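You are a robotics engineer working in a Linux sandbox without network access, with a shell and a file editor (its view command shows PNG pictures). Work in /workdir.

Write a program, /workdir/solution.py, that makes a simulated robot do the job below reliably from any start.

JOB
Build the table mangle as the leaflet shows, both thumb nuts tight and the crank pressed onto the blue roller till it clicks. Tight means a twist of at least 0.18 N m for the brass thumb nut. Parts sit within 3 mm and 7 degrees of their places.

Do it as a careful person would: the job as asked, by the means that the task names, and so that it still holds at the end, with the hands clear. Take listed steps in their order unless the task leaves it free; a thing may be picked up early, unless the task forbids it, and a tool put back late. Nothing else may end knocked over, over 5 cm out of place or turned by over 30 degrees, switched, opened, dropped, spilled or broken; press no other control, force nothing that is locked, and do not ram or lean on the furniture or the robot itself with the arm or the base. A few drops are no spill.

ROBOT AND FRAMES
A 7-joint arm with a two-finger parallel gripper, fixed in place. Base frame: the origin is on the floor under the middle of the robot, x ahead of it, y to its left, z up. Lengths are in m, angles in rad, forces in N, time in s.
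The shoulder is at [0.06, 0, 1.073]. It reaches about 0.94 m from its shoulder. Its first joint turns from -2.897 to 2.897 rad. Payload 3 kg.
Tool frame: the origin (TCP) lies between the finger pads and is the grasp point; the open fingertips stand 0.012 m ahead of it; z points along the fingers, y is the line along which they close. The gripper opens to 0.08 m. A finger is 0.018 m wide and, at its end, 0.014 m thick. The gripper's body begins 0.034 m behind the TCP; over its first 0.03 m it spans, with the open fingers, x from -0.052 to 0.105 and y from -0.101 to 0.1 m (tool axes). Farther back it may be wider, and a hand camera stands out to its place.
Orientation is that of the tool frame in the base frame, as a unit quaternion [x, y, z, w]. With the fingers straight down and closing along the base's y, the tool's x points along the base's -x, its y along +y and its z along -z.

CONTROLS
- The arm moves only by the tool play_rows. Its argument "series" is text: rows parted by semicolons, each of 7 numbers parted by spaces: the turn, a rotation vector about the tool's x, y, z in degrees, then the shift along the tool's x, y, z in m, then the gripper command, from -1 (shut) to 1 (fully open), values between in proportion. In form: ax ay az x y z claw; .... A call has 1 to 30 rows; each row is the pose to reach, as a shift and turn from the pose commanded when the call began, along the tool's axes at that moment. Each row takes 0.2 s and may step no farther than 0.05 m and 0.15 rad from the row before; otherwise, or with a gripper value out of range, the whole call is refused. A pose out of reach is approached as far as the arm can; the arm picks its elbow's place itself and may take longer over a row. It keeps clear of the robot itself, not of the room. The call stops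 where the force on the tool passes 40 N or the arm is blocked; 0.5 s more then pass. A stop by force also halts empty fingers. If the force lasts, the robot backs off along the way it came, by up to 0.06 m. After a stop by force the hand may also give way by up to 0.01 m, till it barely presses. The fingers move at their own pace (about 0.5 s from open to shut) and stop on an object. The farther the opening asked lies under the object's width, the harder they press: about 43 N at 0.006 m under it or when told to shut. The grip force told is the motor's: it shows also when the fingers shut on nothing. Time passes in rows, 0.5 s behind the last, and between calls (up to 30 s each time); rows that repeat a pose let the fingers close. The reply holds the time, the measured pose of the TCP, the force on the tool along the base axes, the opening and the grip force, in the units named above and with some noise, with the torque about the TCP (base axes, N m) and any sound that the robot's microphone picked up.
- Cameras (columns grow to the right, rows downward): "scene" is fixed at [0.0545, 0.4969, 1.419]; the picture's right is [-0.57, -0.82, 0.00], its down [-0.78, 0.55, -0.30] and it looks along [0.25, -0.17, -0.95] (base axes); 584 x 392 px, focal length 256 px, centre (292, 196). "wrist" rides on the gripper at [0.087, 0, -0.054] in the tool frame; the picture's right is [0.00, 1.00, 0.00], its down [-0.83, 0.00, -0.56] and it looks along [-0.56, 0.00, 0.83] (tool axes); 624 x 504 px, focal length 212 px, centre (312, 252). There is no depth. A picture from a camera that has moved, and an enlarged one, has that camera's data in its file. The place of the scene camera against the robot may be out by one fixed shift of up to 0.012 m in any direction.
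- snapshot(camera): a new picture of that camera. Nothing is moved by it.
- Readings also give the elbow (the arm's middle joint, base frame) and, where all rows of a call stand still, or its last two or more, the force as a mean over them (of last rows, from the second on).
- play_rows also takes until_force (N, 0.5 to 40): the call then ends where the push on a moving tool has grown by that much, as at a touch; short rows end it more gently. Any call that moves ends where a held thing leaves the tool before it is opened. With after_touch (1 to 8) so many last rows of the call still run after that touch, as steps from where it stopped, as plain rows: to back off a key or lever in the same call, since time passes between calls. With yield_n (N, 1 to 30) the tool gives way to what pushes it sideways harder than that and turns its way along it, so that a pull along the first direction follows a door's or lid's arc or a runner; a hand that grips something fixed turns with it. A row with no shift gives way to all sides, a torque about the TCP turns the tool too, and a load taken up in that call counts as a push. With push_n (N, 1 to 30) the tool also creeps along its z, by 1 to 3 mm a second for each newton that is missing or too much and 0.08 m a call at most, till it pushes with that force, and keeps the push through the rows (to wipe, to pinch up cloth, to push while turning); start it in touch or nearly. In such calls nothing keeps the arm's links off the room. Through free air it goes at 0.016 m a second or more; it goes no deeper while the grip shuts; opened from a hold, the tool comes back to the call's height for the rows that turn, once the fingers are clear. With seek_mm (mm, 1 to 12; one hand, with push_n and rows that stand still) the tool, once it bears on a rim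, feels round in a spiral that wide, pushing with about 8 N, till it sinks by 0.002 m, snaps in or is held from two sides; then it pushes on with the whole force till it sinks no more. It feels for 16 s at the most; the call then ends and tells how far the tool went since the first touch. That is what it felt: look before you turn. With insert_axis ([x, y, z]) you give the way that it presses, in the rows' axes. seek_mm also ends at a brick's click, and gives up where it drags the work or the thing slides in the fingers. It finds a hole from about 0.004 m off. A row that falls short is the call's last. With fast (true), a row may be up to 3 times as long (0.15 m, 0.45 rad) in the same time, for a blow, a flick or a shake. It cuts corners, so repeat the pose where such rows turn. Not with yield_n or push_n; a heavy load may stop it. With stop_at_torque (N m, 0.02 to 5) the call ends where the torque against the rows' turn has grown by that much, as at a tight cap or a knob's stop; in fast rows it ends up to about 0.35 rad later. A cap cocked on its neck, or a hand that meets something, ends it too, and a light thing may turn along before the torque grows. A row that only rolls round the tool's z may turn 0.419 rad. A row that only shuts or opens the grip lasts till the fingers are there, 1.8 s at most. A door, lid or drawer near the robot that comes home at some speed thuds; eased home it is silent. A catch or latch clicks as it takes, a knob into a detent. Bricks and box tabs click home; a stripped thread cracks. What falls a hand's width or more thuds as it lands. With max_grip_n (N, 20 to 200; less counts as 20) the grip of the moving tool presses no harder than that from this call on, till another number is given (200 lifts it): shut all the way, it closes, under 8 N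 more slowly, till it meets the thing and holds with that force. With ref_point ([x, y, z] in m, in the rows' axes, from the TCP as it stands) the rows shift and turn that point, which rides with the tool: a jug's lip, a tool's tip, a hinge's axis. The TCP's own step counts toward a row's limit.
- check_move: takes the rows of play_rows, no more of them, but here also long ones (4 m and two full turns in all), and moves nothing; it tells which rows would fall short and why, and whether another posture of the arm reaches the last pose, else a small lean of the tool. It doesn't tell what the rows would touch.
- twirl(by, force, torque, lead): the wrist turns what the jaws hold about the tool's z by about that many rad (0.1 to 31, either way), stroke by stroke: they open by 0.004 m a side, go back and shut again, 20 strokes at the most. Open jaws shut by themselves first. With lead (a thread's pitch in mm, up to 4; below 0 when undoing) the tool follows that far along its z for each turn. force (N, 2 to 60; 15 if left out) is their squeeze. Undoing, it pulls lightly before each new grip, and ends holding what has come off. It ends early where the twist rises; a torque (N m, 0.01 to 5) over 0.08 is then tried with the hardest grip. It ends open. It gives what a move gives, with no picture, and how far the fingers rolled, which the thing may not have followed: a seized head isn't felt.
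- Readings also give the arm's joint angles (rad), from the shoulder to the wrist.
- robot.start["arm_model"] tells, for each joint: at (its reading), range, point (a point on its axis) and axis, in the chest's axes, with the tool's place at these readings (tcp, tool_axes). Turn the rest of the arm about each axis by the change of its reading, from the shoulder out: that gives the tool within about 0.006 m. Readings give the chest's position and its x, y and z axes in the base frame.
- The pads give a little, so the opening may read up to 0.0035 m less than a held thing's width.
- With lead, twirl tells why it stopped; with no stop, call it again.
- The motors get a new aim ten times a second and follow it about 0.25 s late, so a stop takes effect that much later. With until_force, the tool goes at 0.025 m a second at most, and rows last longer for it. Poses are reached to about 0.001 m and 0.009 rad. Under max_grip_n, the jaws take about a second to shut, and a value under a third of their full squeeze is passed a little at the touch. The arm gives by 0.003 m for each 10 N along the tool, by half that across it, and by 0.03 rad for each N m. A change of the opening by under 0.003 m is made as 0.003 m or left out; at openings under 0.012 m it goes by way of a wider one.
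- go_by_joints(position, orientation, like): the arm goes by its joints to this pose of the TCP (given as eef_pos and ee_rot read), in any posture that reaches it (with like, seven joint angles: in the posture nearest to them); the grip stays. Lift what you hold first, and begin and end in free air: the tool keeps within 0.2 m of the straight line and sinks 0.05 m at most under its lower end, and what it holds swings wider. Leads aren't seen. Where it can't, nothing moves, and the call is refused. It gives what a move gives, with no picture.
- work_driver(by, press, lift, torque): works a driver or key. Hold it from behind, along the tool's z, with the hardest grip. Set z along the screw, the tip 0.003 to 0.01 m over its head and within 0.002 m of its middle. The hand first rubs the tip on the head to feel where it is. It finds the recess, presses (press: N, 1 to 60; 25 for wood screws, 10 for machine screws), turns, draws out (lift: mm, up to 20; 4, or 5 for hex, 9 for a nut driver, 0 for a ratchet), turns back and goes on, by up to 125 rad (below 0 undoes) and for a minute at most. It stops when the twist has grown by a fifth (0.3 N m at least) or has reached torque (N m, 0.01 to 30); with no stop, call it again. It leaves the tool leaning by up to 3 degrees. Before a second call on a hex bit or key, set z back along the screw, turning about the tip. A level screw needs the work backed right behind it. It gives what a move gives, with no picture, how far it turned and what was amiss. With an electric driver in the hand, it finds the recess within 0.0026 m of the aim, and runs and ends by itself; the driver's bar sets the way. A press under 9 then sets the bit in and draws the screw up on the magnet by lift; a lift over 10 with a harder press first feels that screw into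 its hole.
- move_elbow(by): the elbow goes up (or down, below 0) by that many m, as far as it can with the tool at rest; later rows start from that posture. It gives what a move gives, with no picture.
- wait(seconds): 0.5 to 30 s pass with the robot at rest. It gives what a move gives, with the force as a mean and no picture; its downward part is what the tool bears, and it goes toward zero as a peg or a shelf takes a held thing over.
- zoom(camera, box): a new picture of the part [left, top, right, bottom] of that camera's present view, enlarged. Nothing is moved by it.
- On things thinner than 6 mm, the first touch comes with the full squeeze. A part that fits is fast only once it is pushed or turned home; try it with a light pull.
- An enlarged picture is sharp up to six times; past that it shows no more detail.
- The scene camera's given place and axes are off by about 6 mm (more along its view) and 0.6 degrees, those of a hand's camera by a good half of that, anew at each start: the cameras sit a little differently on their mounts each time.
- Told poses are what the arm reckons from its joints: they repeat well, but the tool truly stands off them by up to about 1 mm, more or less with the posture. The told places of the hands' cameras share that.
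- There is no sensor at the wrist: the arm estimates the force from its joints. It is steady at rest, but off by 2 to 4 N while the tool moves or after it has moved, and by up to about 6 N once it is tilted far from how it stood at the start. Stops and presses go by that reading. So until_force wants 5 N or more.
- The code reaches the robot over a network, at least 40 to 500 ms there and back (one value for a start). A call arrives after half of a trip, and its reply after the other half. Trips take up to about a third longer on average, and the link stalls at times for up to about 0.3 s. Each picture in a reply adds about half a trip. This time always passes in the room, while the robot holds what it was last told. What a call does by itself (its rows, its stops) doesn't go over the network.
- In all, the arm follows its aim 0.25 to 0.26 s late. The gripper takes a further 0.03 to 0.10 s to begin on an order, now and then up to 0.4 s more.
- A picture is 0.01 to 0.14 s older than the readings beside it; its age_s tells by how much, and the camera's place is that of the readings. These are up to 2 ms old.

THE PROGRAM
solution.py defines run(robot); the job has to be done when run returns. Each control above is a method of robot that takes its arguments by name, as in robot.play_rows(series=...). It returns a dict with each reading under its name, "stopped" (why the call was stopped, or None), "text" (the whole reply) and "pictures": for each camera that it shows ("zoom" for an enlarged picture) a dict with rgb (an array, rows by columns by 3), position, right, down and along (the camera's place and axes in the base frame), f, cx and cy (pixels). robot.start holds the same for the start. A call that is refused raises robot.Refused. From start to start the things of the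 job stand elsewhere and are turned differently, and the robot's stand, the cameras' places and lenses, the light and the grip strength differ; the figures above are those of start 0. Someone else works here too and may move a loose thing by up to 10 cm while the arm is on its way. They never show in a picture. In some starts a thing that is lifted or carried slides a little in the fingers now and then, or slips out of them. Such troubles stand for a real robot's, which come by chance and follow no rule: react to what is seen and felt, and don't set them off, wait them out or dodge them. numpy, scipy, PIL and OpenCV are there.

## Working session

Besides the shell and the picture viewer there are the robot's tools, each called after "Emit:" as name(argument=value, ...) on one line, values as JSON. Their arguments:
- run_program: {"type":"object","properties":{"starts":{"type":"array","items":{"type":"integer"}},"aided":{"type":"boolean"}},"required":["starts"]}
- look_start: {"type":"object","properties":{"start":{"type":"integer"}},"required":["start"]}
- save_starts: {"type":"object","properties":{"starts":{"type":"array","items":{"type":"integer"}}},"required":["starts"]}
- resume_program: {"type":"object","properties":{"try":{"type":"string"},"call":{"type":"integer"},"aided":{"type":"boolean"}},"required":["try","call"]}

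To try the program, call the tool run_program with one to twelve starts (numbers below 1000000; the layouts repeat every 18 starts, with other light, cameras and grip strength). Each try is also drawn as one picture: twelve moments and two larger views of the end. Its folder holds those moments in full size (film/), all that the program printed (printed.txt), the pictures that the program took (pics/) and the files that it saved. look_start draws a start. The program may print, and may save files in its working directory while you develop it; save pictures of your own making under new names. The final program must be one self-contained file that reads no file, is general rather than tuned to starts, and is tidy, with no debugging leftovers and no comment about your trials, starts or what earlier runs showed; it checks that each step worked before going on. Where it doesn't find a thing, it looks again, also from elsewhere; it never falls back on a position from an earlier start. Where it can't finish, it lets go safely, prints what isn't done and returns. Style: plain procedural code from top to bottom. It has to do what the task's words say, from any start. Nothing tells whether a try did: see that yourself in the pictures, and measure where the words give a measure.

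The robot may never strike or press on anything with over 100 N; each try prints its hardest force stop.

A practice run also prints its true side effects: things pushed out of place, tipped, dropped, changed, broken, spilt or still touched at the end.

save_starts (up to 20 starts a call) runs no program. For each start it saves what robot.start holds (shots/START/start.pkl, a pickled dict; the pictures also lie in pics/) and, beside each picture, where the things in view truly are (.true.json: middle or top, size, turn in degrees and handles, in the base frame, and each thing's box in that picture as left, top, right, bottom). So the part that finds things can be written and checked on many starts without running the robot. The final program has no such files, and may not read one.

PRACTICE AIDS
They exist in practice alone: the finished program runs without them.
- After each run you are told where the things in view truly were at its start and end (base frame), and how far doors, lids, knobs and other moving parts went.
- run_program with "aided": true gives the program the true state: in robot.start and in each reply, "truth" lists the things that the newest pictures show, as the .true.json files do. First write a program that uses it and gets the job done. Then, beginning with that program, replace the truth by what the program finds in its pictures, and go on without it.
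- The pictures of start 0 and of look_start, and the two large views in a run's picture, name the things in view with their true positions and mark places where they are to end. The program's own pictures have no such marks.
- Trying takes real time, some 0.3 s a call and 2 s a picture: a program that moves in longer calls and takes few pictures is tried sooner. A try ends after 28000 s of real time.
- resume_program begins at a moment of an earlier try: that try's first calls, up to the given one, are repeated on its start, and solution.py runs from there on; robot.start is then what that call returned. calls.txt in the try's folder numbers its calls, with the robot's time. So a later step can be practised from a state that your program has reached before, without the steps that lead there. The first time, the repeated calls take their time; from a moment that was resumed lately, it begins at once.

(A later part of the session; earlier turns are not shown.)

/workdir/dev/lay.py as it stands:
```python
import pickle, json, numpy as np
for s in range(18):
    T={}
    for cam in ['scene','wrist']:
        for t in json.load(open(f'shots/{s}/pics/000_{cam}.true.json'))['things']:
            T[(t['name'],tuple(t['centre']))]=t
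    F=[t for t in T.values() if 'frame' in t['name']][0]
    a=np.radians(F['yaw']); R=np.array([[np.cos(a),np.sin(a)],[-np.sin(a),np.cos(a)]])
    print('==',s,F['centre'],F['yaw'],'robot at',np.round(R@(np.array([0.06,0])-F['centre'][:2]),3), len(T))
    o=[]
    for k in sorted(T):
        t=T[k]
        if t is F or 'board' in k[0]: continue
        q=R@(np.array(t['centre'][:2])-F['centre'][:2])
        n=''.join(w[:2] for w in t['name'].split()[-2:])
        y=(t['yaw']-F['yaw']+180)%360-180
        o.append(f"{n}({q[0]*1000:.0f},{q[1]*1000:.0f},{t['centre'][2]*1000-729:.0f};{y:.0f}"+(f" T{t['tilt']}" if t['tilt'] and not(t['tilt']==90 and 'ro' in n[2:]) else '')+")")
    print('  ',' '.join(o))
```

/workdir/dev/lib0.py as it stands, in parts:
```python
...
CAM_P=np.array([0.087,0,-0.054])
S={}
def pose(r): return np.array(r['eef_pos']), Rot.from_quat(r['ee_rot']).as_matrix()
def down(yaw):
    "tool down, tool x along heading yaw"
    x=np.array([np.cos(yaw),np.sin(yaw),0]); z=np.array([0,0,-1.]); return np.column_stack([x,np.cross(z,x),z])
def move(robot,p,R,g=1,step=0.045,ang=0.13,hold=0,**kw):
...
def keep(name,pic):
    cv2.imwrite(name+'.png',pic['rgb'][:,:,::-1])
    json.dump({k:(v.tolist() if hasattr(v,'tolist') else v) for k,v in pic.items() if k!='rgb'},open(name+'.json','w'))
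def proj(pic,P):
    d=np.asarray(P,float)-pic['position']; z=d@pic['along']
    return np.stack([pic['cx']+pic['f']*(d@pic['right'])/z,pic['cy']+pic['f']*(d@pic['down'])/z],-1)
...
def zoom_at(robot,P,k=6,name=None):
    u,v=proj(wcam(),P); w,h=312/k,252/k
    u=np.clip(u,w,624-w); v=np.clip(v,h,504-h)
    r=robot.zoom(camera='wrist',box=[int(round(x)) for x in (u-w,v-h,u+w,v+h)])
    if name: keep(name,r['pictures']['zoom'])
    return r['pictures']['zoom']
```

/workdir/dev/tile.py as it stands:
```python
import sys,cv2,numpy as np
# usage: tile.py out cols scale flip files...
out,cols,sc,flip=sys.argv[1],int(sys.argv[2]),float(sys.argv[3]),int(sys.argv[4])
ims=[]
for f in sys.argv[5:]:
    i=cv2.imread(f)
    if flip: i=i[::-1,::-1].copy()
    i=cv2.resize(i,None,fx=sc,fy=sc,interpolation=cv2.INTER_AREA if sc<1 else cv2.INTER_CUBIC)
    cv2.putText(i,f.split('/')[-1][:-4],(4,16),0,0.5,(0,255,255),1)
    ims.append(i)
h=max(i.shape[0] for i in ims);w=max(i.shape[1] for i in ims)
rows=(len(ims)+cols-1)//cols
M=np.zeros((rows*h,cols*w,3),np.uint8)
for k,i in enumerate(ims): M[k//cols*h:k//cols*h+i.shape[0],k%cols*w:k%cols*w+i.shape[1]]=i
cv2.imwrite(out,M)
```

```bash
cd /workdir
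cat dev/lib0.py > solution.py; cat >> solution.py <<'E'
def szoom(robot,P,k,name):
    u,v=proj(robot.start['pictures']['scene'],P); w,h=292/k,196/k
    u=np.clip(u,w,584-w); v=np.clip(v,h,392-h)
    r=robot.zoom(camera='scene',box=[int(round(x)) for x in (u-w,v-h,u+w,v+h)])
    pic=dict(r['pictures']['zoom']); pic['eef_pos']=r.get('eef_pos',S['r']['eef_pos']); pic['ee_rot']=r.get('ee_rot',S['r']['ee_rot'])
    print(r.keys())
    keep(name,pic)
def run(robot):
    S['cmd']=pose(robot.start)
    r=move(robot,np.array([0.5,-0.1,1.15]),down(np.pi))
    Rh=down(np.pi)@Rot.from_euler('y',-90,degrees=True).as_matrix()
    P=np.array([0.55,0.03,1.2])
    print(robot.check_move(series='0 -90 0 0 0 0 1;0 -150 0 0 0 0 1')['text'])
    r=move(robot,P,Rh); print(r['text'])
    szoom(robot,P-[0.08,0,0],2.2,'h0')
    for i,a in enumerate((90,180,-90)):
        if a==-90: 
            move(robot,P,Rh@Rot.from_euler('z',90,degrees=True).as_matrix()); move(robot,P,Rh)
        if a==180: a=170
        r=move(robot,P,Rh@Rot.from_euler('z',a,degrees=True).as_matrix(),g=1 if i<2 else -0.4); print(r['text'])
        szoom(robot,P-[0.08,0,0],2.2,f'h{i+1}')
        szoom(robot,P-[0.02,0,0],6,f'hz{i+1}')
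    r=move(robot,P,Rh,g=-0.4,hold=3)
    szoom(robot,P-[0.01,0,0],6,f'hz4')
    zoom_at(robot,P,4,'hw1')
    r=move(robot,P,Rh,g=-1,hold=3)
    zoom_at(robot,P,6,'hw2')
E
```

```text
(no output)
```

Emit:
run_program(starts=[7])

```text
start 7: the program ran to its end; ended at 31 s after 20 calls; force stops 0; side effects: none; picture: runs/005_start7/film.png
truly, at the start (base frame, m): table mangle frame middle [0.663, -0.001, 0.808], turned -91.0 degrees; mangle gutter middle [0.49, 0.002, 0.737], turned -91.0 degrees; plain roller middle [0.68, -0.316, 0.748], turned -179.0 degrees; drive roller middle [0.605, -0.326, 0.748], turned 177.0 degrees; brass bearing middle [0.489, 0.314, 0.736], turned -149.0 degrees; black bearing middle [0.573, 0.304, 0.741], turned -174.0 degrees; coil spring middle [0.613, 0.17, 0.741], turned -91.0 degrees; brass bearing middle [0.416, -0.032, 0.736], turned 89.0 degrees; black bearing middle [0.527, 0.134, 0.741], turned 66.0 degrees; coil spring middle [0.446, 0.379, 0.741], turned -155.0 degrees; mangle top bar middle [0.731, 0.244, 0.742], turned -91.0 degrees; feed shelf middle [0.496, 0.232, 0.757], turned 179.0 degrees; brass thumb nut middle [0.614, 0.367, 0.737], turned 87.0 degrees; brass thumb nut middle [0.415, 0.105, 0.737], turned -57.0 degrees; black roller crank middle [0.477, -0.264, 0.739], turned -3.0 degrees; grey work board middle [0.559, -0.029, 0.732], turned -91.0 degrees
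truly, at the end (base frame, m): table mangle frame middle [0.663, -0.001, 0.808], turned -91.0 degrees; plain roller middle [0.68, -0.316, 0.748], turned -179.0 degrees; drive roller middle [0.605, -0.326, 0.748], turned 177.0 degrees; brass bearing middle [0.489, 0.314, 0.736], turned -149.0 degrees; black bearing middle [0.573, 0.304, 0.741], turned -174.0 degrees; coil spring middle [0.446, 0.379, 0.741], turned -155.0 degrees; mangle top bar middle [0.731, 0.244, 0.742], turned -91.0 degrees; feed shelf middle [0.496, 0.232, 0.757], turned 179.0 degrees; brass thumb nut middle [0.614, 0.367, 0.737], turned 87.0 degrees; black roller crank middle [0.477, -0.264, 0.739], turned -3.0 degrees
[0.55, 0.0299, 1.1996]
ee_rot: [0.501, 0.499, 0.499, 0.501]
ft_force: [-3.3, -1.8, 0.5]
ft_torque: [0.06, 0.17, 0.01]
grip_width: 0.08
finger_force: 0.0
joint angles: [-0.894, -0.934, 0.962, 2.611, 2.861, 0.52, -0.597]
elbow: [-0.0287, 0.218, 1.299]
joints allow a turn about the tool's z of: [2.618, -4.014]
chest position: [-0.0002, -0.0001, 1.073]
chest axes: [[1.0, 0.0, 0.0], [0.0, 1.0, 0.0], [0.0, 0.0, 1.0]]
dict_keys(['stopped', 'text', '2.20 times; it has an f, cx and cy of its own', 'pictures'])
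dict_keys(['stopped', 'text', '6.02 times; it has an f, cx and cy of its own', 'pictures'])
move [0.55 0.03 1.2 ] err [0.  0.2 0. ] [ 0.02  0.24 -0.1 ] None [-3.5, -0.9, 1.5] 0.08 13.8
t: 13.8
eef_pos: [0.55, 0.0302, 1.2]
ee_rot: [0.706, 0.061, 0.703, 0.062]
ft_force: [-3.5, -0.9, 1.5]
ft_torque: [0.08, 0.31, -0.04]
grip_width: 0.08
finger_force: 0.0
joint angles: [-0.892, -0.932, 0.96, 2.609, 2.852, 0.518, 0.806]
elbow: [-0.0287, 0.218, 1.299]
joints allow a turn about the tool's z of: [1.222, -5.411]
chest position: [-0.0002, 0.0002, 1.073]
chest axes: [[1.0, 0.0, 0.0], [0.0, 1.0, -0.0003], [0.0, 0.0003, 1.0]]
dict_keys(['stopped', 'text', '2.20 times; it has an f, cx and cy of its own', 'pictures'])
dict_keys(['stopped', 'text', '6.02 times; it has an f, cx and cy of its own', 'pictures'])
move [0.55 0.03 1.2 ] err [-0.2 -0.2 -0.2] [-0.06 -0.17  0.17] None [-3.4, -1.4, 0.4] 0.08 17.1
move [0.55 0.03 1.2 ] err [-0.1 -0.3  0.3] [ 0.   -0.    0.16] None [-1.6, -0.9, 0.5] 0.08 20.4
move [0.55 0.03 1.2 ] err [-0.2 -0.3 -0.6] [-0.06 -0.06  0.06] None [-2.3, -2.1, 0.6] 0.0241 23.7
t: 23.7
eef_pos: [0.5498, 0.0297, 1.1994]
ee_rot: [-0.5, 0.499, -0.5, 0.5]
ft_force: [-2.3, -2.1, 0.6]
ft_torque: [0.08, 0.14, 0.06]
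grip_width: 0.0241
finger_force: 0.0
joint angles: [-1.178, -1.497, 1.213, 2.681, 2.697, 0.75, -3.014]
elbow: [0.012, 0.319, 1.1252]
joints allow a turn about the tool's z of: [5.76, -0.873]
chest position: [-0.0002, -0.0001, 1.073]
chest axes: [[1.0, 0.0, 0.0], [0.0, 1.0, 0.0], [0.0, 0.0, 1.0]]
dict_keys(['stopped', 'text', '2.20 times; it has an f, cx and cy of its own', 'pictures'])
dict_keys(['stopped', 'text', '6.02 times; it has an f, cx and cy of its own', 'pictures'])
move [0.55 0.03 1.2 ] err [-0.5 -0.4 -0.1] [-0.   -0.   -0.16] None [-3.4, -1.9, 0.8] 0.0241 28.1
dict_keys(['stopped', 'text', '6.02 times; it has an f, cx and cy of its own', 'pictures'])
move [0.55 0.03 1.2 ] err [-0.5 -0.3 -0.1] [-0.08 -0.   -0.08] None [-3.4, -1.8, 0.8] 0.0 30.2
```

```bash
cd /workdir; D=$(ls -d runs/*_start7 | tail -1); grep -A3 -m1 "move" $D/printed.txt | cut -c1-400; grep -E "joint angles|^move" $D/printed.txt; python3 dev/tile.py dev/t.png 3 1 0 $D/h[0-3].png $D/hz[134].png $D/hw*.png
```

```text
move [ 0.5  -0.1   1.15] err [ 0.1  0.9 -0.1] [0.   0.   0.11] None [-0.9, -1.7, -0.9] 0.08 1.9
every row is in reach
move [0.55 0.03 1.2 ] err [-0.7 -0.7 -0.2] [-0.   -0.16  0.  ] None [-2.6, -2.2, 0.4] 0.08 6.9
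t: 6.9
move [ 0.5  -0.1   1.15] err [ 0.1  0.9 -0.1] [0.   0.   0.11] None [-0.9, -1.7, -0.9] 0.08 1.9
move [0.55 0.03 1.2 ] err [-0.7 -0.7 -0.2] [-0.   -0.16  0.  ] None [-2.6, -2.2, 0.4] 0.08 6.9
joint angles: [-1.126, -1.356, 1.171, 2.667, 2.717, 0.693, -1.599]
move [0.55 0.03 1.2 ] err [ 0.  -0.1 -0.4] [ 0.   -0.   -0.23] None [-3.3, -1.8, 0.5] 0.08 10.4
joint angles: [-0.894, -0.934, 0.962, 2.611, 2.861, 0.52, -0.597]
move [0.55 0.03 1.2 ] err [0.  0.2 0. ] [ 0.02  0.24 -0.1 ] None [-3.5, -0.9, 1.5] 0.08 13.8
joint angles: [-0.892, -0.932, 0.96, 2.609, 2.852, 0.518, 0.806]
move [0.55 0.03 1.2 ] err [-0.2 -0.2 -0.2] [-0.06 -0.17  0.17] None [-3.4, -1.4, 0.4] 0.08 17.1
move [0.55 0.03 1.2 ] err [-0.1 -0.3  0.3] [ 0.   -0.    0.16] None [-1.6, -0.9, 0.5] 0.08 20.4
move [0.55 0.03 1.2 ] err [-0.2 -0.3 -0.6] [-0.06 -0.06  0.06] None [-2.3, -2.1, 0.6] 0.0241 23.7
joint angles: [-1.178, -1.497, 1.213, 2.681, 2.697, 0.75, -3.014]
move [0.55 0.03 1.2 ] err [-0.5 -0.4 -0.1] [-0.   -0.   -0.16] None [-3.4, -1.9, 0.8] 0.0241 28.1
move [0.55 0.03 1.2 ] err [-0.5 -0.3 -0.1] [-0.08 -0.   -0.08] None [-3.4, -1.8, 0.8] 0.0 30.2
```

View /workdir/dev/t.png

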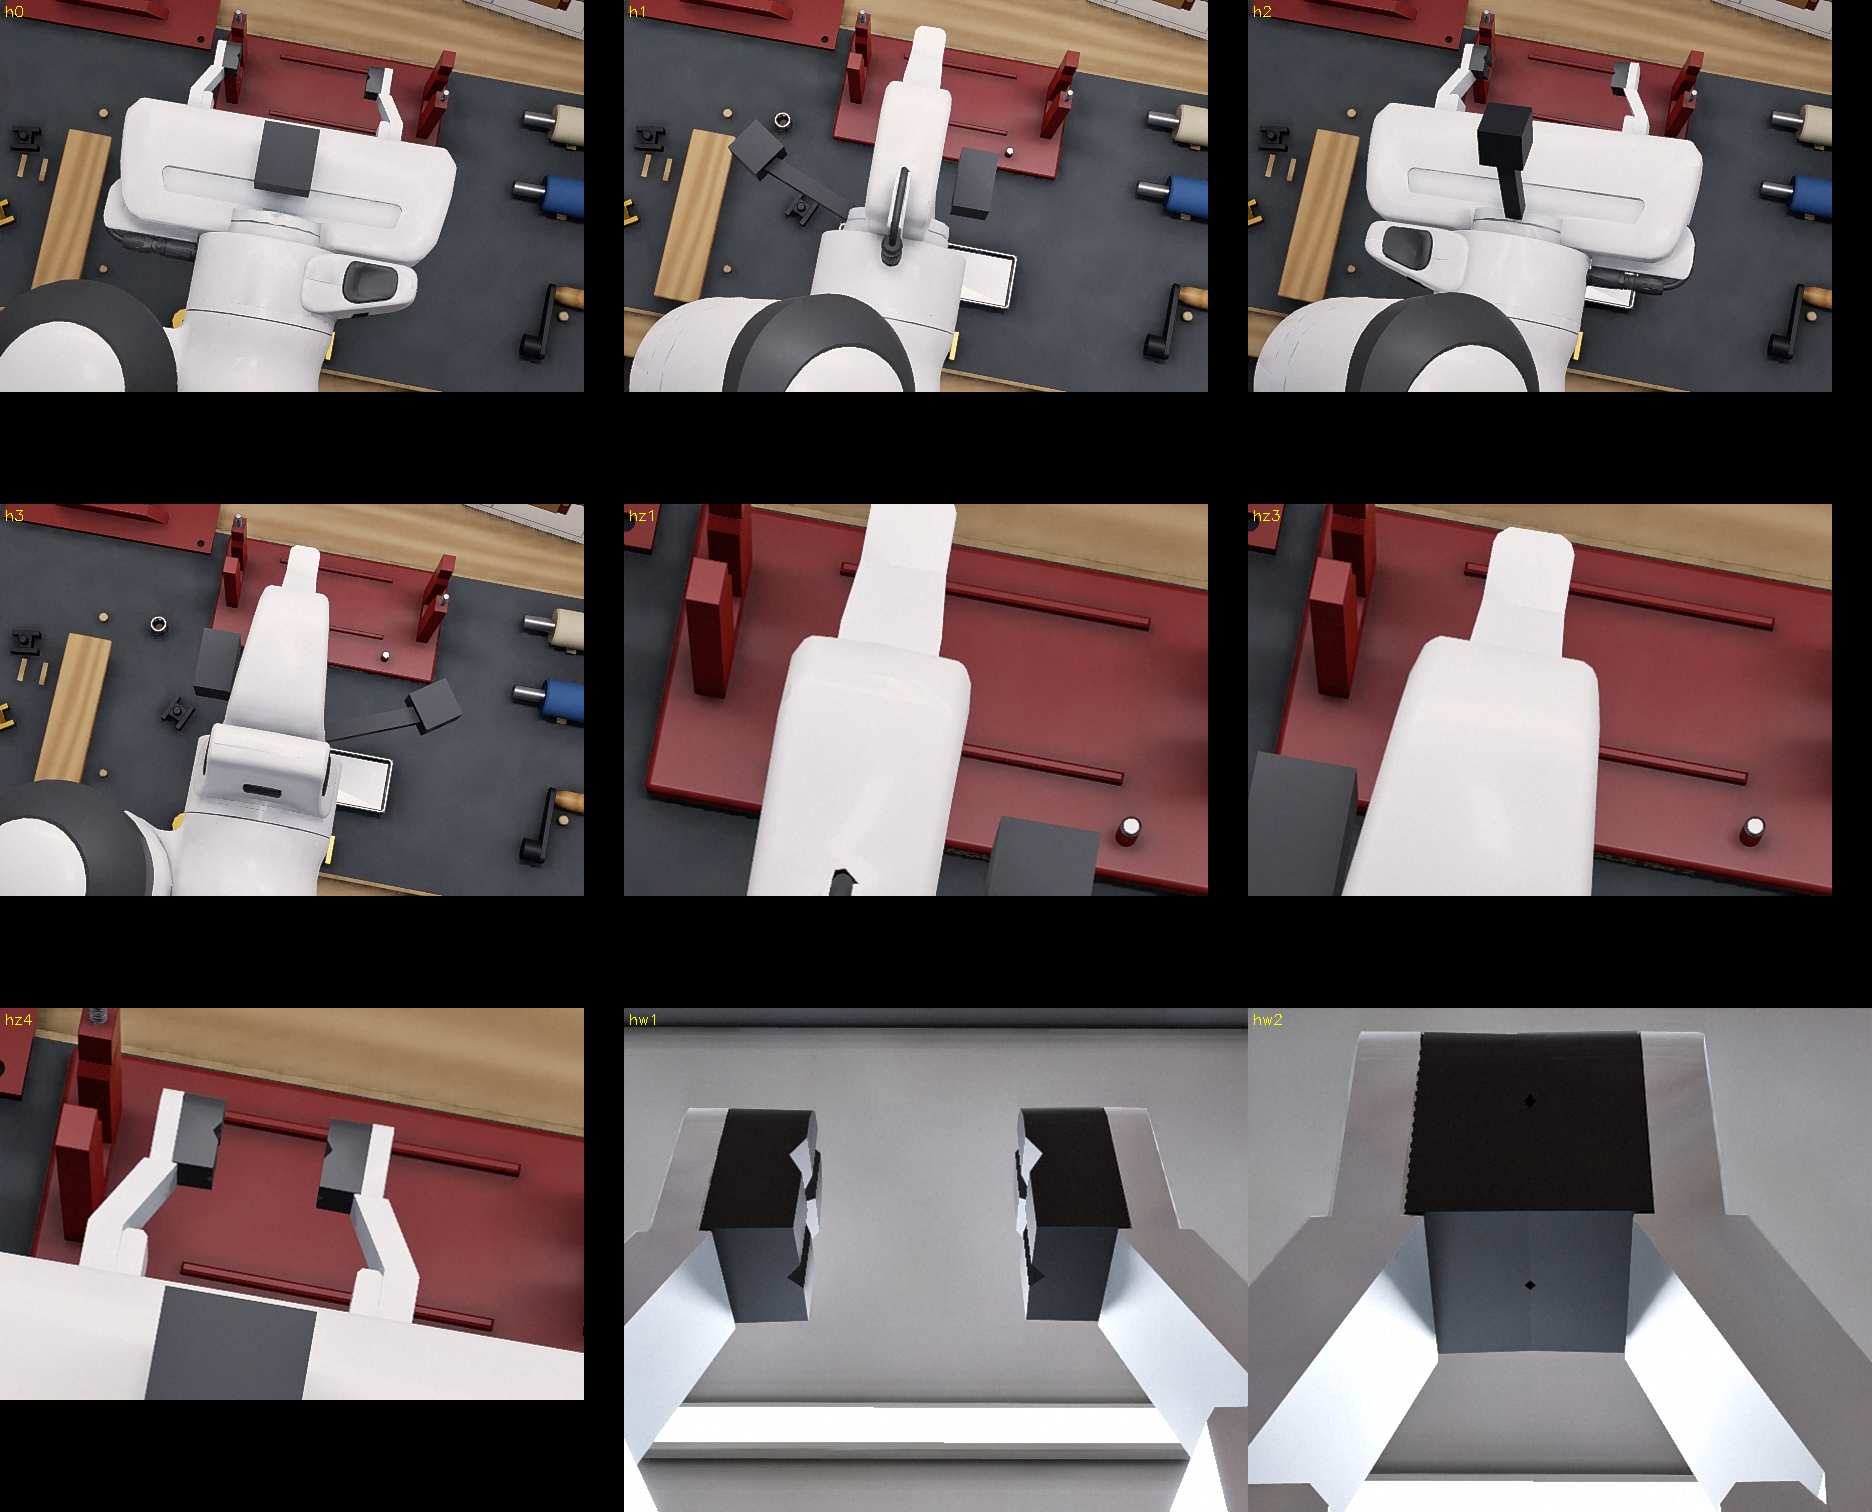

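```bash
cd /workdir; cat > dev/rect.py <<'E'
import sys,cv2,json,numpy as np
from scipy.spatial.transform import Rotation as Rot
def load(n):
    d={k:(np.array(v) if isinstance(v,list) else v) for k,v in json.load(open(n+'.json')).items()}
    d['rgb']=cv2.imread(n+'.png')[:,:,::-1].copy(); return d
def proj(pic,P):
    d=np.asarray(P,float)-pic['position']; z=d@pic['along']
    return np.stack([pic['cx']+pic['f']*(d@pic['right'])/z,pic['cy']+pic['f']*(d@pic['down'])/z],-1)
def rect(pic,O,U,V,ur,vr,res,grid=10,lab=1):
    "orthophoto on plane O+uU+vV ; ranges mm ; res px/mm; v up"
    u=np.arange(ur[0],ur[1],1/res); v=np.arange(vr[1],vr[0],-1/res)
    P=np.array(O)+u[None,:,None]*np.array(U)/1000+v[:,None,None]*np.array(V)/1000
    m=proj(pic,P).astype(np.float32)-0.5
    im=cv2.remap(pic['rgb'],m[...,0],m[...,1],cv2.INTER_CUBIC)[:,:,::-1].copy()
    o=im.copy()
    for a in np.arange(np.ceil(ur[0]/grid)*grid,ur[1],grid):
        x=int(round((a-ur[0])*res)); cv2.line(o,(x,0),(x,im.shape[0]),(0,255,0),1)
    for a in np.arange(np.ceil(vr[0]/grid)*grid,vr[1],grid):
        y=int(round((vr[1]-a)*res)); cv2.line(o,(0,y),(im.shape[1],y),(0,255,0),1)
    im=cv2.addWeighted(im,.75,o,.25,0)
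    for a in np.arange(np.ceil(ur[0]/grid/lab)*grid*lab,ur[1],grid*lab): cv2.putText(im,'%g'%a,(int((a-ur[0])*res),12),0,.4,(255,0,255),1)
    for a in np.arange(np.ceil(vr[0]/grid/lab)*grid*lab,vr[1],grid*lab): cv2.putText(im,'%g'%a,(0,int((vr[1]-a)*res)),0,.4,(255,0,255),1)
    return im
E
cat > dev/a1.py <<'E'
from rect import *
D='../runs/005_start7/'
ims=[]
for n in ('h1','h0'):
    p=load(D+n); R=Rot.from_quat(p['ee_rot']).as_matrix()
    ims.append(rect(p,p['eef_pos'],R[:,0] if n=='h1' else R[:,1],R[:,2],(-120,120),(-190,30),3.6,10,2))
cv2.imwrite('t.png',np.hstack(ims))
E
cd dev; python3 a1.py
```

```text
(no output)
```

View /workdir/dev/t.png

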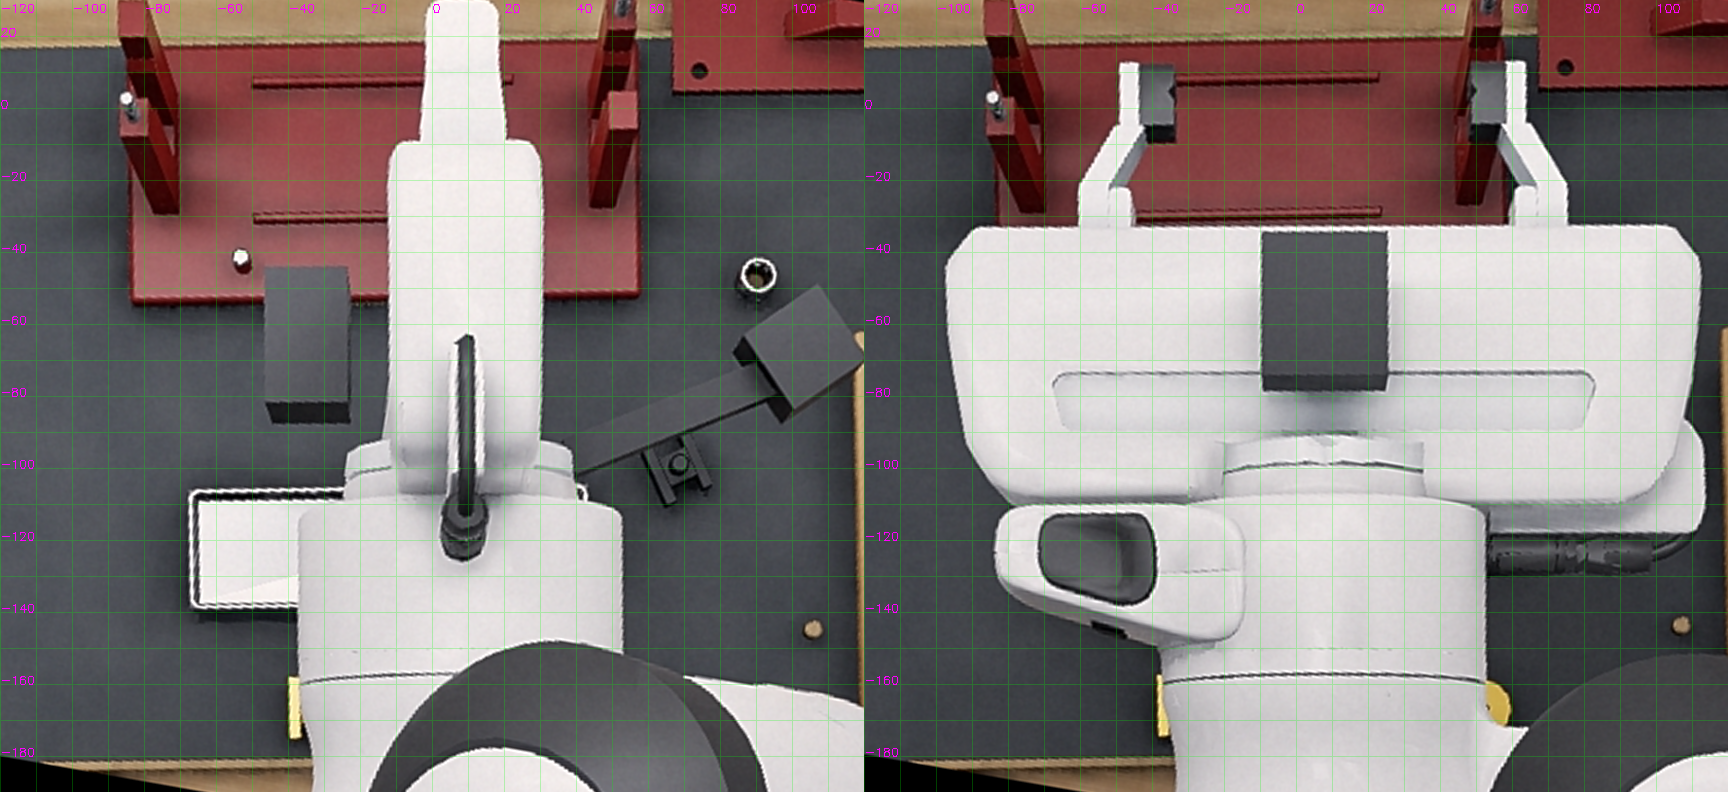

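```bash
cd /workdir
python3 - <<'E'
import pickle,numpy as np
np.set_printoptions(precision=4,suppress=True)
for s in range(0,18,3):
    d=pickle.load(open(f'shots/{s}/start.pkl','rb')); p=d['pictures']['wrist']; R=np.array(d['arm_model']['tool_axes']).T
    print(s,R.T@(p['position']-d['eef_pos']),R.T@p['right'],R.T@p['down'],R.T@p['along'],p['f'], np.array(d['arm_model']['tcp'])+d['chest position']-d['eef_pos'])
E
cat dev/lib0.py > solution.py; cat >> solution.py <<'E'
def view(robot,P,yaw,tilt,dist,k,name,lift=None):
    "camera looks at P from dist; tilt = tool tilt (deg, + = camera looks more steeply down)"
    R=down(yaw)@Rot.from_euler('y',tilt,degrees=True).as_matrix()
    look=R@np.array([-np.sin(np.radians(14)),0,np.cos(np.radians(14))])
    p=np.array(P)-look*dist-R@CAM_P
    r=move(robot,p,R,hold=1)
    zoom_at(robot,P,k,name)
def run(robot):
    S['cmd']=pose(robot.start)
    pi=np.pi
    F=np.array([0.663,-0.001,0.80])
    move(robot,np.array([0.5,-0.1,1.1]),down(pi))
    for i,(y,t) in enumerate([(pi,0),(pi,-25),(pi,15),(pi*.75,-10),(pi/2,0),(pi/2,-25),(pi,0),(pi*1.25,-10),(pi*1.5,0),(pi*1.5,-25)]):
        view(robot,F,y,t,0.26,2.4,f'frame{i}')
        for s in (1,-1): zoom_at(robot,F+[0.01,s*0.102,0.03],5,f'frame{i}_{s+1}')
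    move(robot,np.array([0.5,0,1.0]),down(pi))
    for n,P,d,k in [('gutter',[0.49,0.002,0.737],.19,2.6),('brass',[0.416,-0.032,0.736],.13,6),('black',[0.527,0.134,0.741],.14,6),('nut',[0.415,0.105,0.737],.13,6),('spring',[0.446,0.379,0.741],.13,6),('bar',[0.731,0.244,0.742],.24,2.7),('shelf',[0.496,0.232,0.757],.2,2.4),('crank',[0.477,-0.264,0.739],.15,3.5),('drive',[0.605,-0.326,0.748],.24,2.4),('plain',[0.68,-0.316,0.748],.24,2.6)]:
        P=np.array(P)
        move(robot,np.array([P[0],P[1],0.98]),down(pi))
        for i,(y,t) in enumerate([(pi,0),(pi,-40),(pi*.6,-35),(pi*.6,10),(pi*1.4,0),(pi*1.4,-35)]):
            if i==4: view(robot,P,pi,0,d+0.02,k,f'{n}6')
            view(robot,P,y,t,d+(0.04 if t<-20 and d<0.2 else 0),k,f'{n}{i}')
        move(robot,np.array([P[0],P[1],0.98]),down(pi))
E
sed -i 's/^    print(.move.*$/    if r["stopped"] or np.linalg.norm(pm-p)>0.002: print("move",p,pm,r["stopped"])/' solution.py
```

```text
0 [ 0.086  -0.0001 -0.054 ] [-0.0002  1.      0.0015] [-0.8276  0.0007 -0.5612] [-0.5612 -0.0014  0.8276] 211.8 [0.     0.0001 0.0005]
3 [ 0.0863  0.0003 -0.0541] [-0.0002  1.     -0.0013] [-0.8263 -0.0009 -0.5632] [-0.5632  0.001   0.8263] 211.8 [0.0002 0.     0.0001]
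6 [ 0.0869 -0.     -0.054 ] [-0.0005  1.     -0.0006] [-0.8261 -0.0007 -0.5634] [-0.5634  0.0002  0.8261] 211.8 [0.     0.0001 0.0001]
9 [ 0.0864 -0.0004 -0.0536] [0.0017 1.     0.0004] [-0.8276  0.0017 -0.5613] [-0.5613  0.0006  0.8276] 211.8 [-0.0002  0.0001  0.0001]
12 [ 0.0868  0.0004 -0.0539] [-0.0011  1.      0.0011] [-0.8266 -0.0003 -0.5627] [-0.5627 -0.0015  0.8266] 211.8 [-0.0002  0.      0.0002]
15 [ 0.0867  0.0004 -0.0537] [ 0.0003  1.     -0.0006] [-0.8264 -0.0001 -0.563 ] [-0.563   0.0007  0.8264] 211.8 [ 0.0003  0.0002 -0.0001]
```

Emit:
run_program(starts=[7])

```text
start 7: the program ran to its end; ended at 255 s after 202 calls; force stops 11, the hardest at 242 N; side effects: none; picture: runs/006_start7/film.png
truly, at the start (base frame, m): table mangle frame middle [0.663, -0.001, 0.808], turned -91.0 degrees; mangle gutter middle [0.49, 0.002, 0.737], turned -91.0 degrees; plain roller middle [0.68, -0.316, 0.748], turned -179.0 degrees; drive roller middle [0.605, -0.326, 0.748], turned 177.0 degrees; brass bearing middle [0.489, 0.314, 0.736], turned -149.0 degrees; black bearing middle [0.573, 0.304, 0.741], turned -174.0 degrees; coil spring middle [0.613, 0.17, 0.741], turned -91.0 degrees; brass bearing middle [0.416, -0.032, 0.736], turned 89.0 degrees; black bearing middle [0.527, 0.134, 0.741], turned 66.0 degrees; coil spring middle [0.446, 0.379, 0.741], turned -155.0 degrees; mangle top bar middle [0.731, 0.244, 0.742], turned -91.0 degrees; feed shelf middle [0.496, 0.232, 0.757], turned 179.0 degrees; brass thumb nut middle [0.614, 0.367, 0.737], turned 87.0 degrees; brass thumb nut middle [0.415, 0.105, 0.737], turned -57.0 degrees; black roller crank middle [0.477, -0.264, 0.739], turned -3.0 degrees; grey work board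 middle [0.559, -0.029, 0.732], turned -91.0 degrees
truly, at the end (base frame, m): table mangle frame middle [0.665, 0.01, 0.808], turned -91.0 degrees; mangle gutter middle [0.492, 0.013, 0.737], turned -91.0 degrees; plain roller middle [0.68, -0.306, 0.748], turned 179.0 degrees; drive roller middle [0.482, -0.351, 0.748], turned 81.0 degrees; brass bearing middle [0.492, 0.325, 0.736], turned -149.0 degrees; black bearing middle [0.576, 0.315, 0.741], turned -174.0 degrees; coil spring middle [0.615, 0.181, 0.741], turned -91.0 degrees; brass bearing middle [0.418, -0.02, 0.736], turned 89.0 degrees; black bearing middle [0.529, 0.146, 0.741], turned 65.0 degrees; coil spring middle [0.45, 0.39, 0.741], turned -155.0 degrees; mangle top bar middle [0.734, 0.254, 0.742], turned -91.0 degrees; feed shelf middle [0.499, 0.243, 0.757], turned 178.0 degrees; brass thumb nut middle [0.617, 0.378, 0.737], turned 87.0 degrees; brass thumb nut middle [0.417, 0.117, 0.737], turned -57.0 degrees; blue sun tee middle [0.977, -0.531, 0.755], its own corners (two of the hem, then the upper outer ends) [[0.885, -0.509, 0.725], [1.067, -0.49, 0.726], [1.026, -0.525, 0.725], [0.939, -0.543, 0.725]], the middle of its top edge [1.041, -0.561, 0.734], 19% lying open; laundry tray middle [0.975, -0.52, 0.745], turned -180.0 degrees
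e measured one
move [ 0.497345   -0.32661547  0.8203476 ] [ 0.6291 -0.4873  0.7398] stopped in row 6: the force on the tool passed its limit at 68 N (the readings are from after the stop); the commanded pose is now the measured one
move [ 0.52287328 -0.264       0.84995027] [ 0.6185 -0.443   0.7527] stopped in row 8: the force on the tool passed its limit at 40 N (the readings are from after the stop); the commanded pose is now the measured one
move [ 0.49267078 -0.21577029  0.83054436] [ 0.6137 -0.4283  0.7577] stopped in row 6: the force on the tool passed its limit at 46 N (the readings are from after the stop); the commanded pose is now the measured one
move [ 0.46428226 -0.30314117  0.86931816] [ 0.5347 -0.4806  0.7843] None
move [ 0.477 -0.264  0.98 ] [ 0.5359 -0.4408  0.8949] None
move [ 0.605 -0.326  0.98 ] [ 0.6042 -0.5609  0.9292] None
move [ 0.63393875 -0.326       0.92687097] [ 0.6129 -0.564   0.9246] stopped in row 2: the force on the tool passed its limit at 56 N (the readings are from after the stop); the commanded pose is now the measured one
move [ 0.51219232 -0.326       0.90362458] [ 0.5223 -0.5017  0.8659] None
move [ 0.58062136 -0.25097025  0.91112111] [ 0.616  -0.4744  0.8972] None
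move [ 0.62340497 -0.38264466  0.91912836] [ 0.5802 -0.5954  0.911 ] stopped in row 8: the force on the tool passed its limit at 82 N (the readings are from after the stop); the commanded pose is now the measured one
move [ 0.62910031 -0.326       0.94627689] [ 0.6088 -0.5469  0.937 ] None
move [ 0.61394256 -0.29847762  0.92687097] [ 0.6168 -0.5196  0.9138] None
move [ 0.58062136 -0.40102975  0.91112111] [ 0.5722 -0.5594  0.9005] stopped in row 5: the force on the tool passed its limit at 82 N (the readings are from after the stop); the commanded pose is now the measured one
move [ 0.605 -0.326  0.98 ] [ 0.6325 -0.4919  0.9521] None
move [ 0.68  -0.316  0.98 ] [ 0.6988 -0.5255  0.9669] None
move [ 0.70893875 -0.316       0.92687097] [ 0.7148 -0.5475  0.9368] None
move [ 0.58719232 -0.316       0.90362458] [ 0.6185 -0.4887  0.8881] None
move [ 0.65562136 -0.24097025  0.91112111] [ 0.7176 -0.466   0.8926] None
move [ 0.69840497 -0.37264466  0.91912836] [ 0.6741 -0.5814  0.9392] None
move [ 0.70410031 -0.316       0.94627689] [ 0.7128 -0.5307  0.9503] None
move [ 0.68894256 -0.28847762  0.92687097] [ 0.7175 -0.5093  0.9204] None
move [ 0.65562136 -0.39102975  0.91112111] [ 0.6372 -0.5652  0.9263] None
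move [ 0.68  -0.316  0.98 ] [ 0.6919 -0.5049  0.9756] None
```

```bash
cd /workdir; D=$(ls -d runs/*_start7 | tail -1); echo $D; python3 dev/tile.py dev/t.png 6 0.5 0 $D/{brass,black,nut,shelf,crank}[0-5].png
```

```text
runs/006_start7
```

View /workdir/dev/t.png

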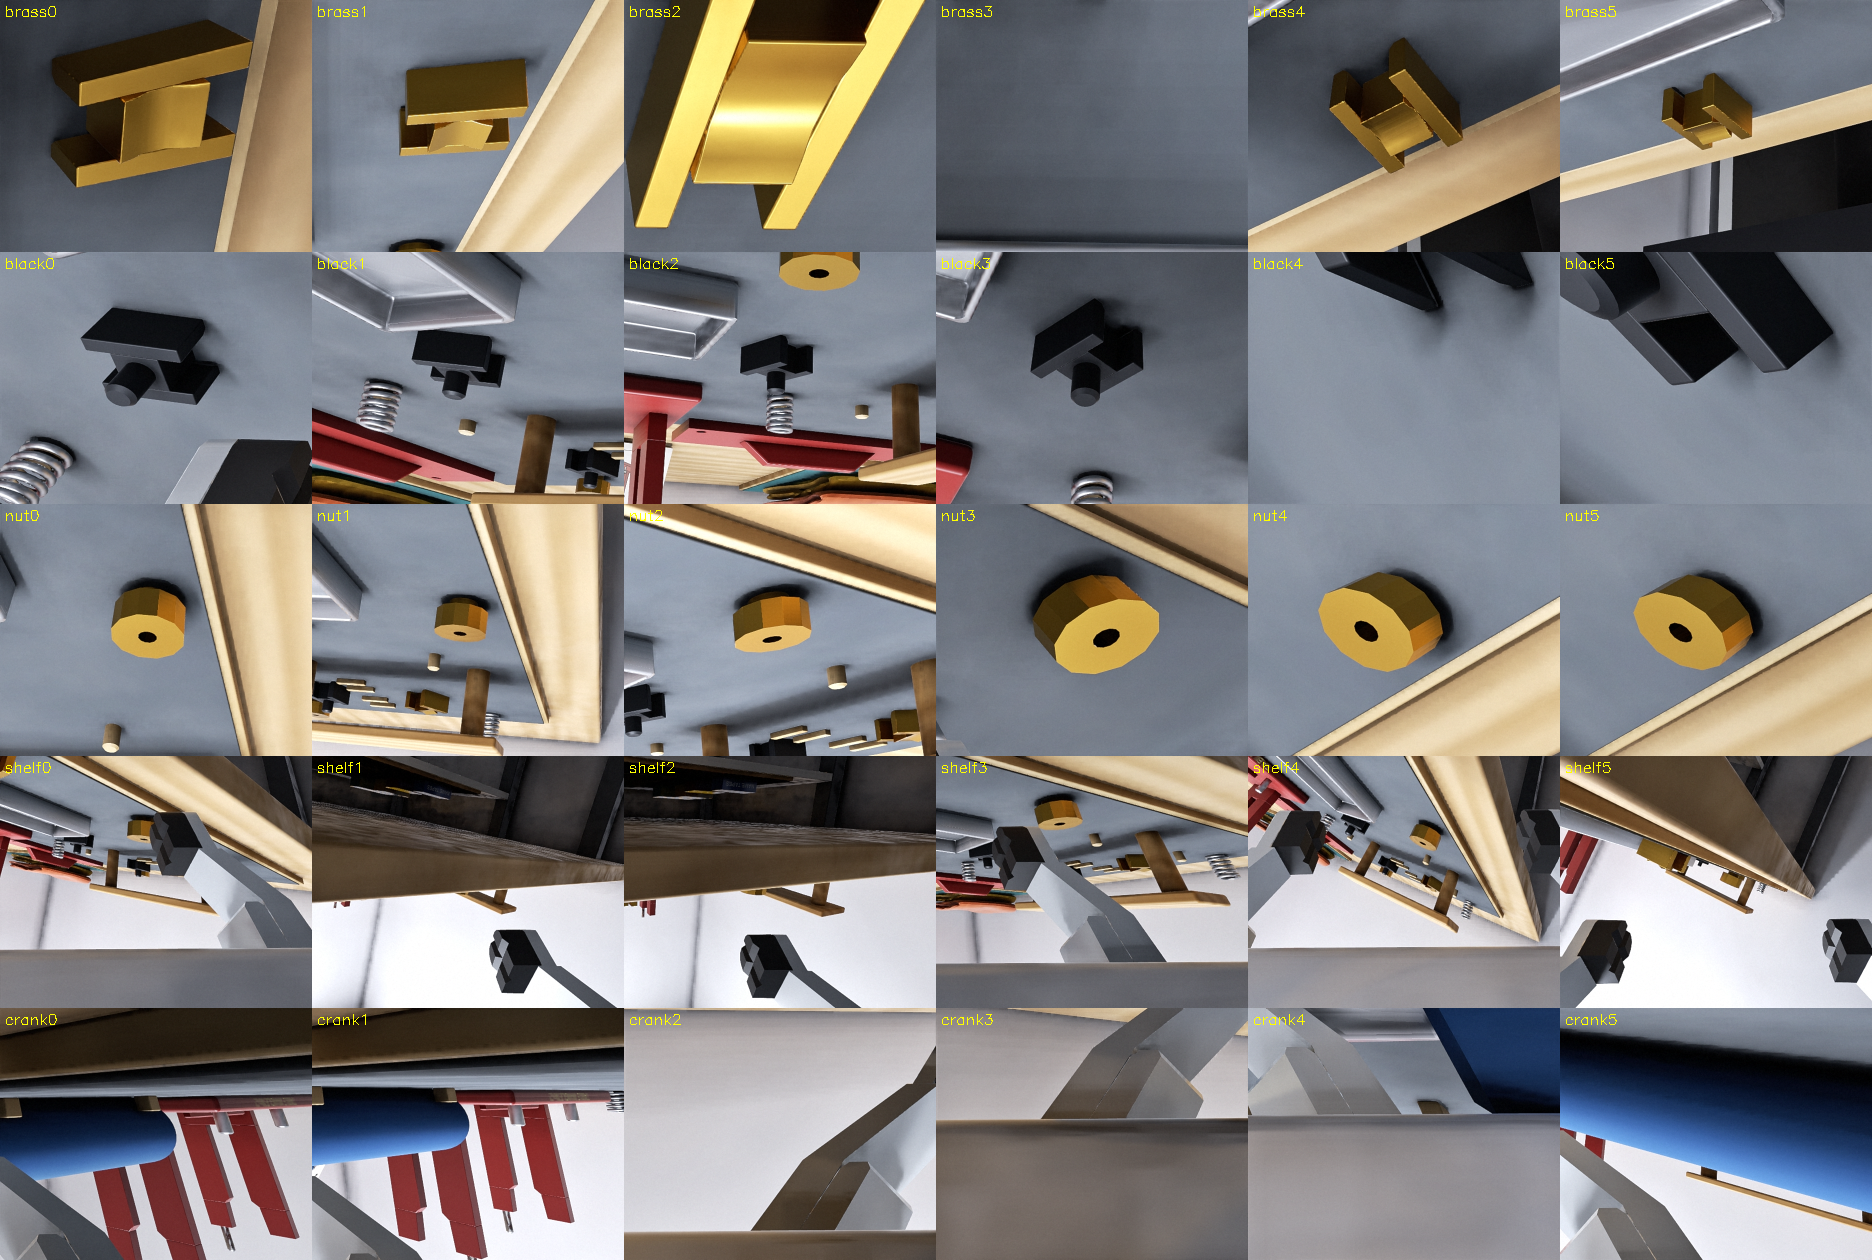

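```bash
cd /workdir; D=runs/006_start7; head -14 $D/printed.txt | cut -c1-420; python3 dev/tile.py dev/t.png 6 0.5 0 $D/frame[0-9].png $D/gutter[0-6].png
```

```text
move [0.46795354 0.06985203 0.89356052] [0.4052 0.0018 0.8865] None
move [ 0.50948276 -0.05796178  0.85825016] [0.5422 0.001  0.8633] None
move [0.5261964 0.002     0.8867621] [0.4889 0.0365 0.8875] None
move [0.50268046 0.04102645 0.86735619] [0.4459 0.0263 0.8635] None
move [ 0.46795354 -0.06585203  0.89356052] [ 0.5345 -0.0408  0.8982] None
move [0.49  0.002 0.98 ] [0.4693 0.0019 0.9787] None
move [ 0.416 -0.032  0.98 ] [ 0.4784 -0.0798  0.9795] None
move [ 0.47155015 -0.032       0.80813844] [ 0.5107 -0.0266  0.8105] None
move [ 0.37982351 -0.032       0.85047962] [ 0.4779 -0.1138  0.85  ] None
move [ 0.40794662 -0.00721426  0.85319697] [ 0.4634 -0.0789  0.8511] None
move [ 0.43677612 -0.09594232  0.79739632] [ 0.5616 -0.0799  0.8034] None
move [ 0.46671172 -0.032       0.82754436] [ 0.5075 -0.0314  0.8293] None
move [0.43316594 0.02083134 0.80813844] [ 0.4484 -0.0466  0.805 ] None
move [ 0.40794662 -0.05678574  0.85319697] [ 0.5102 -0.0943  0.8552] None
```

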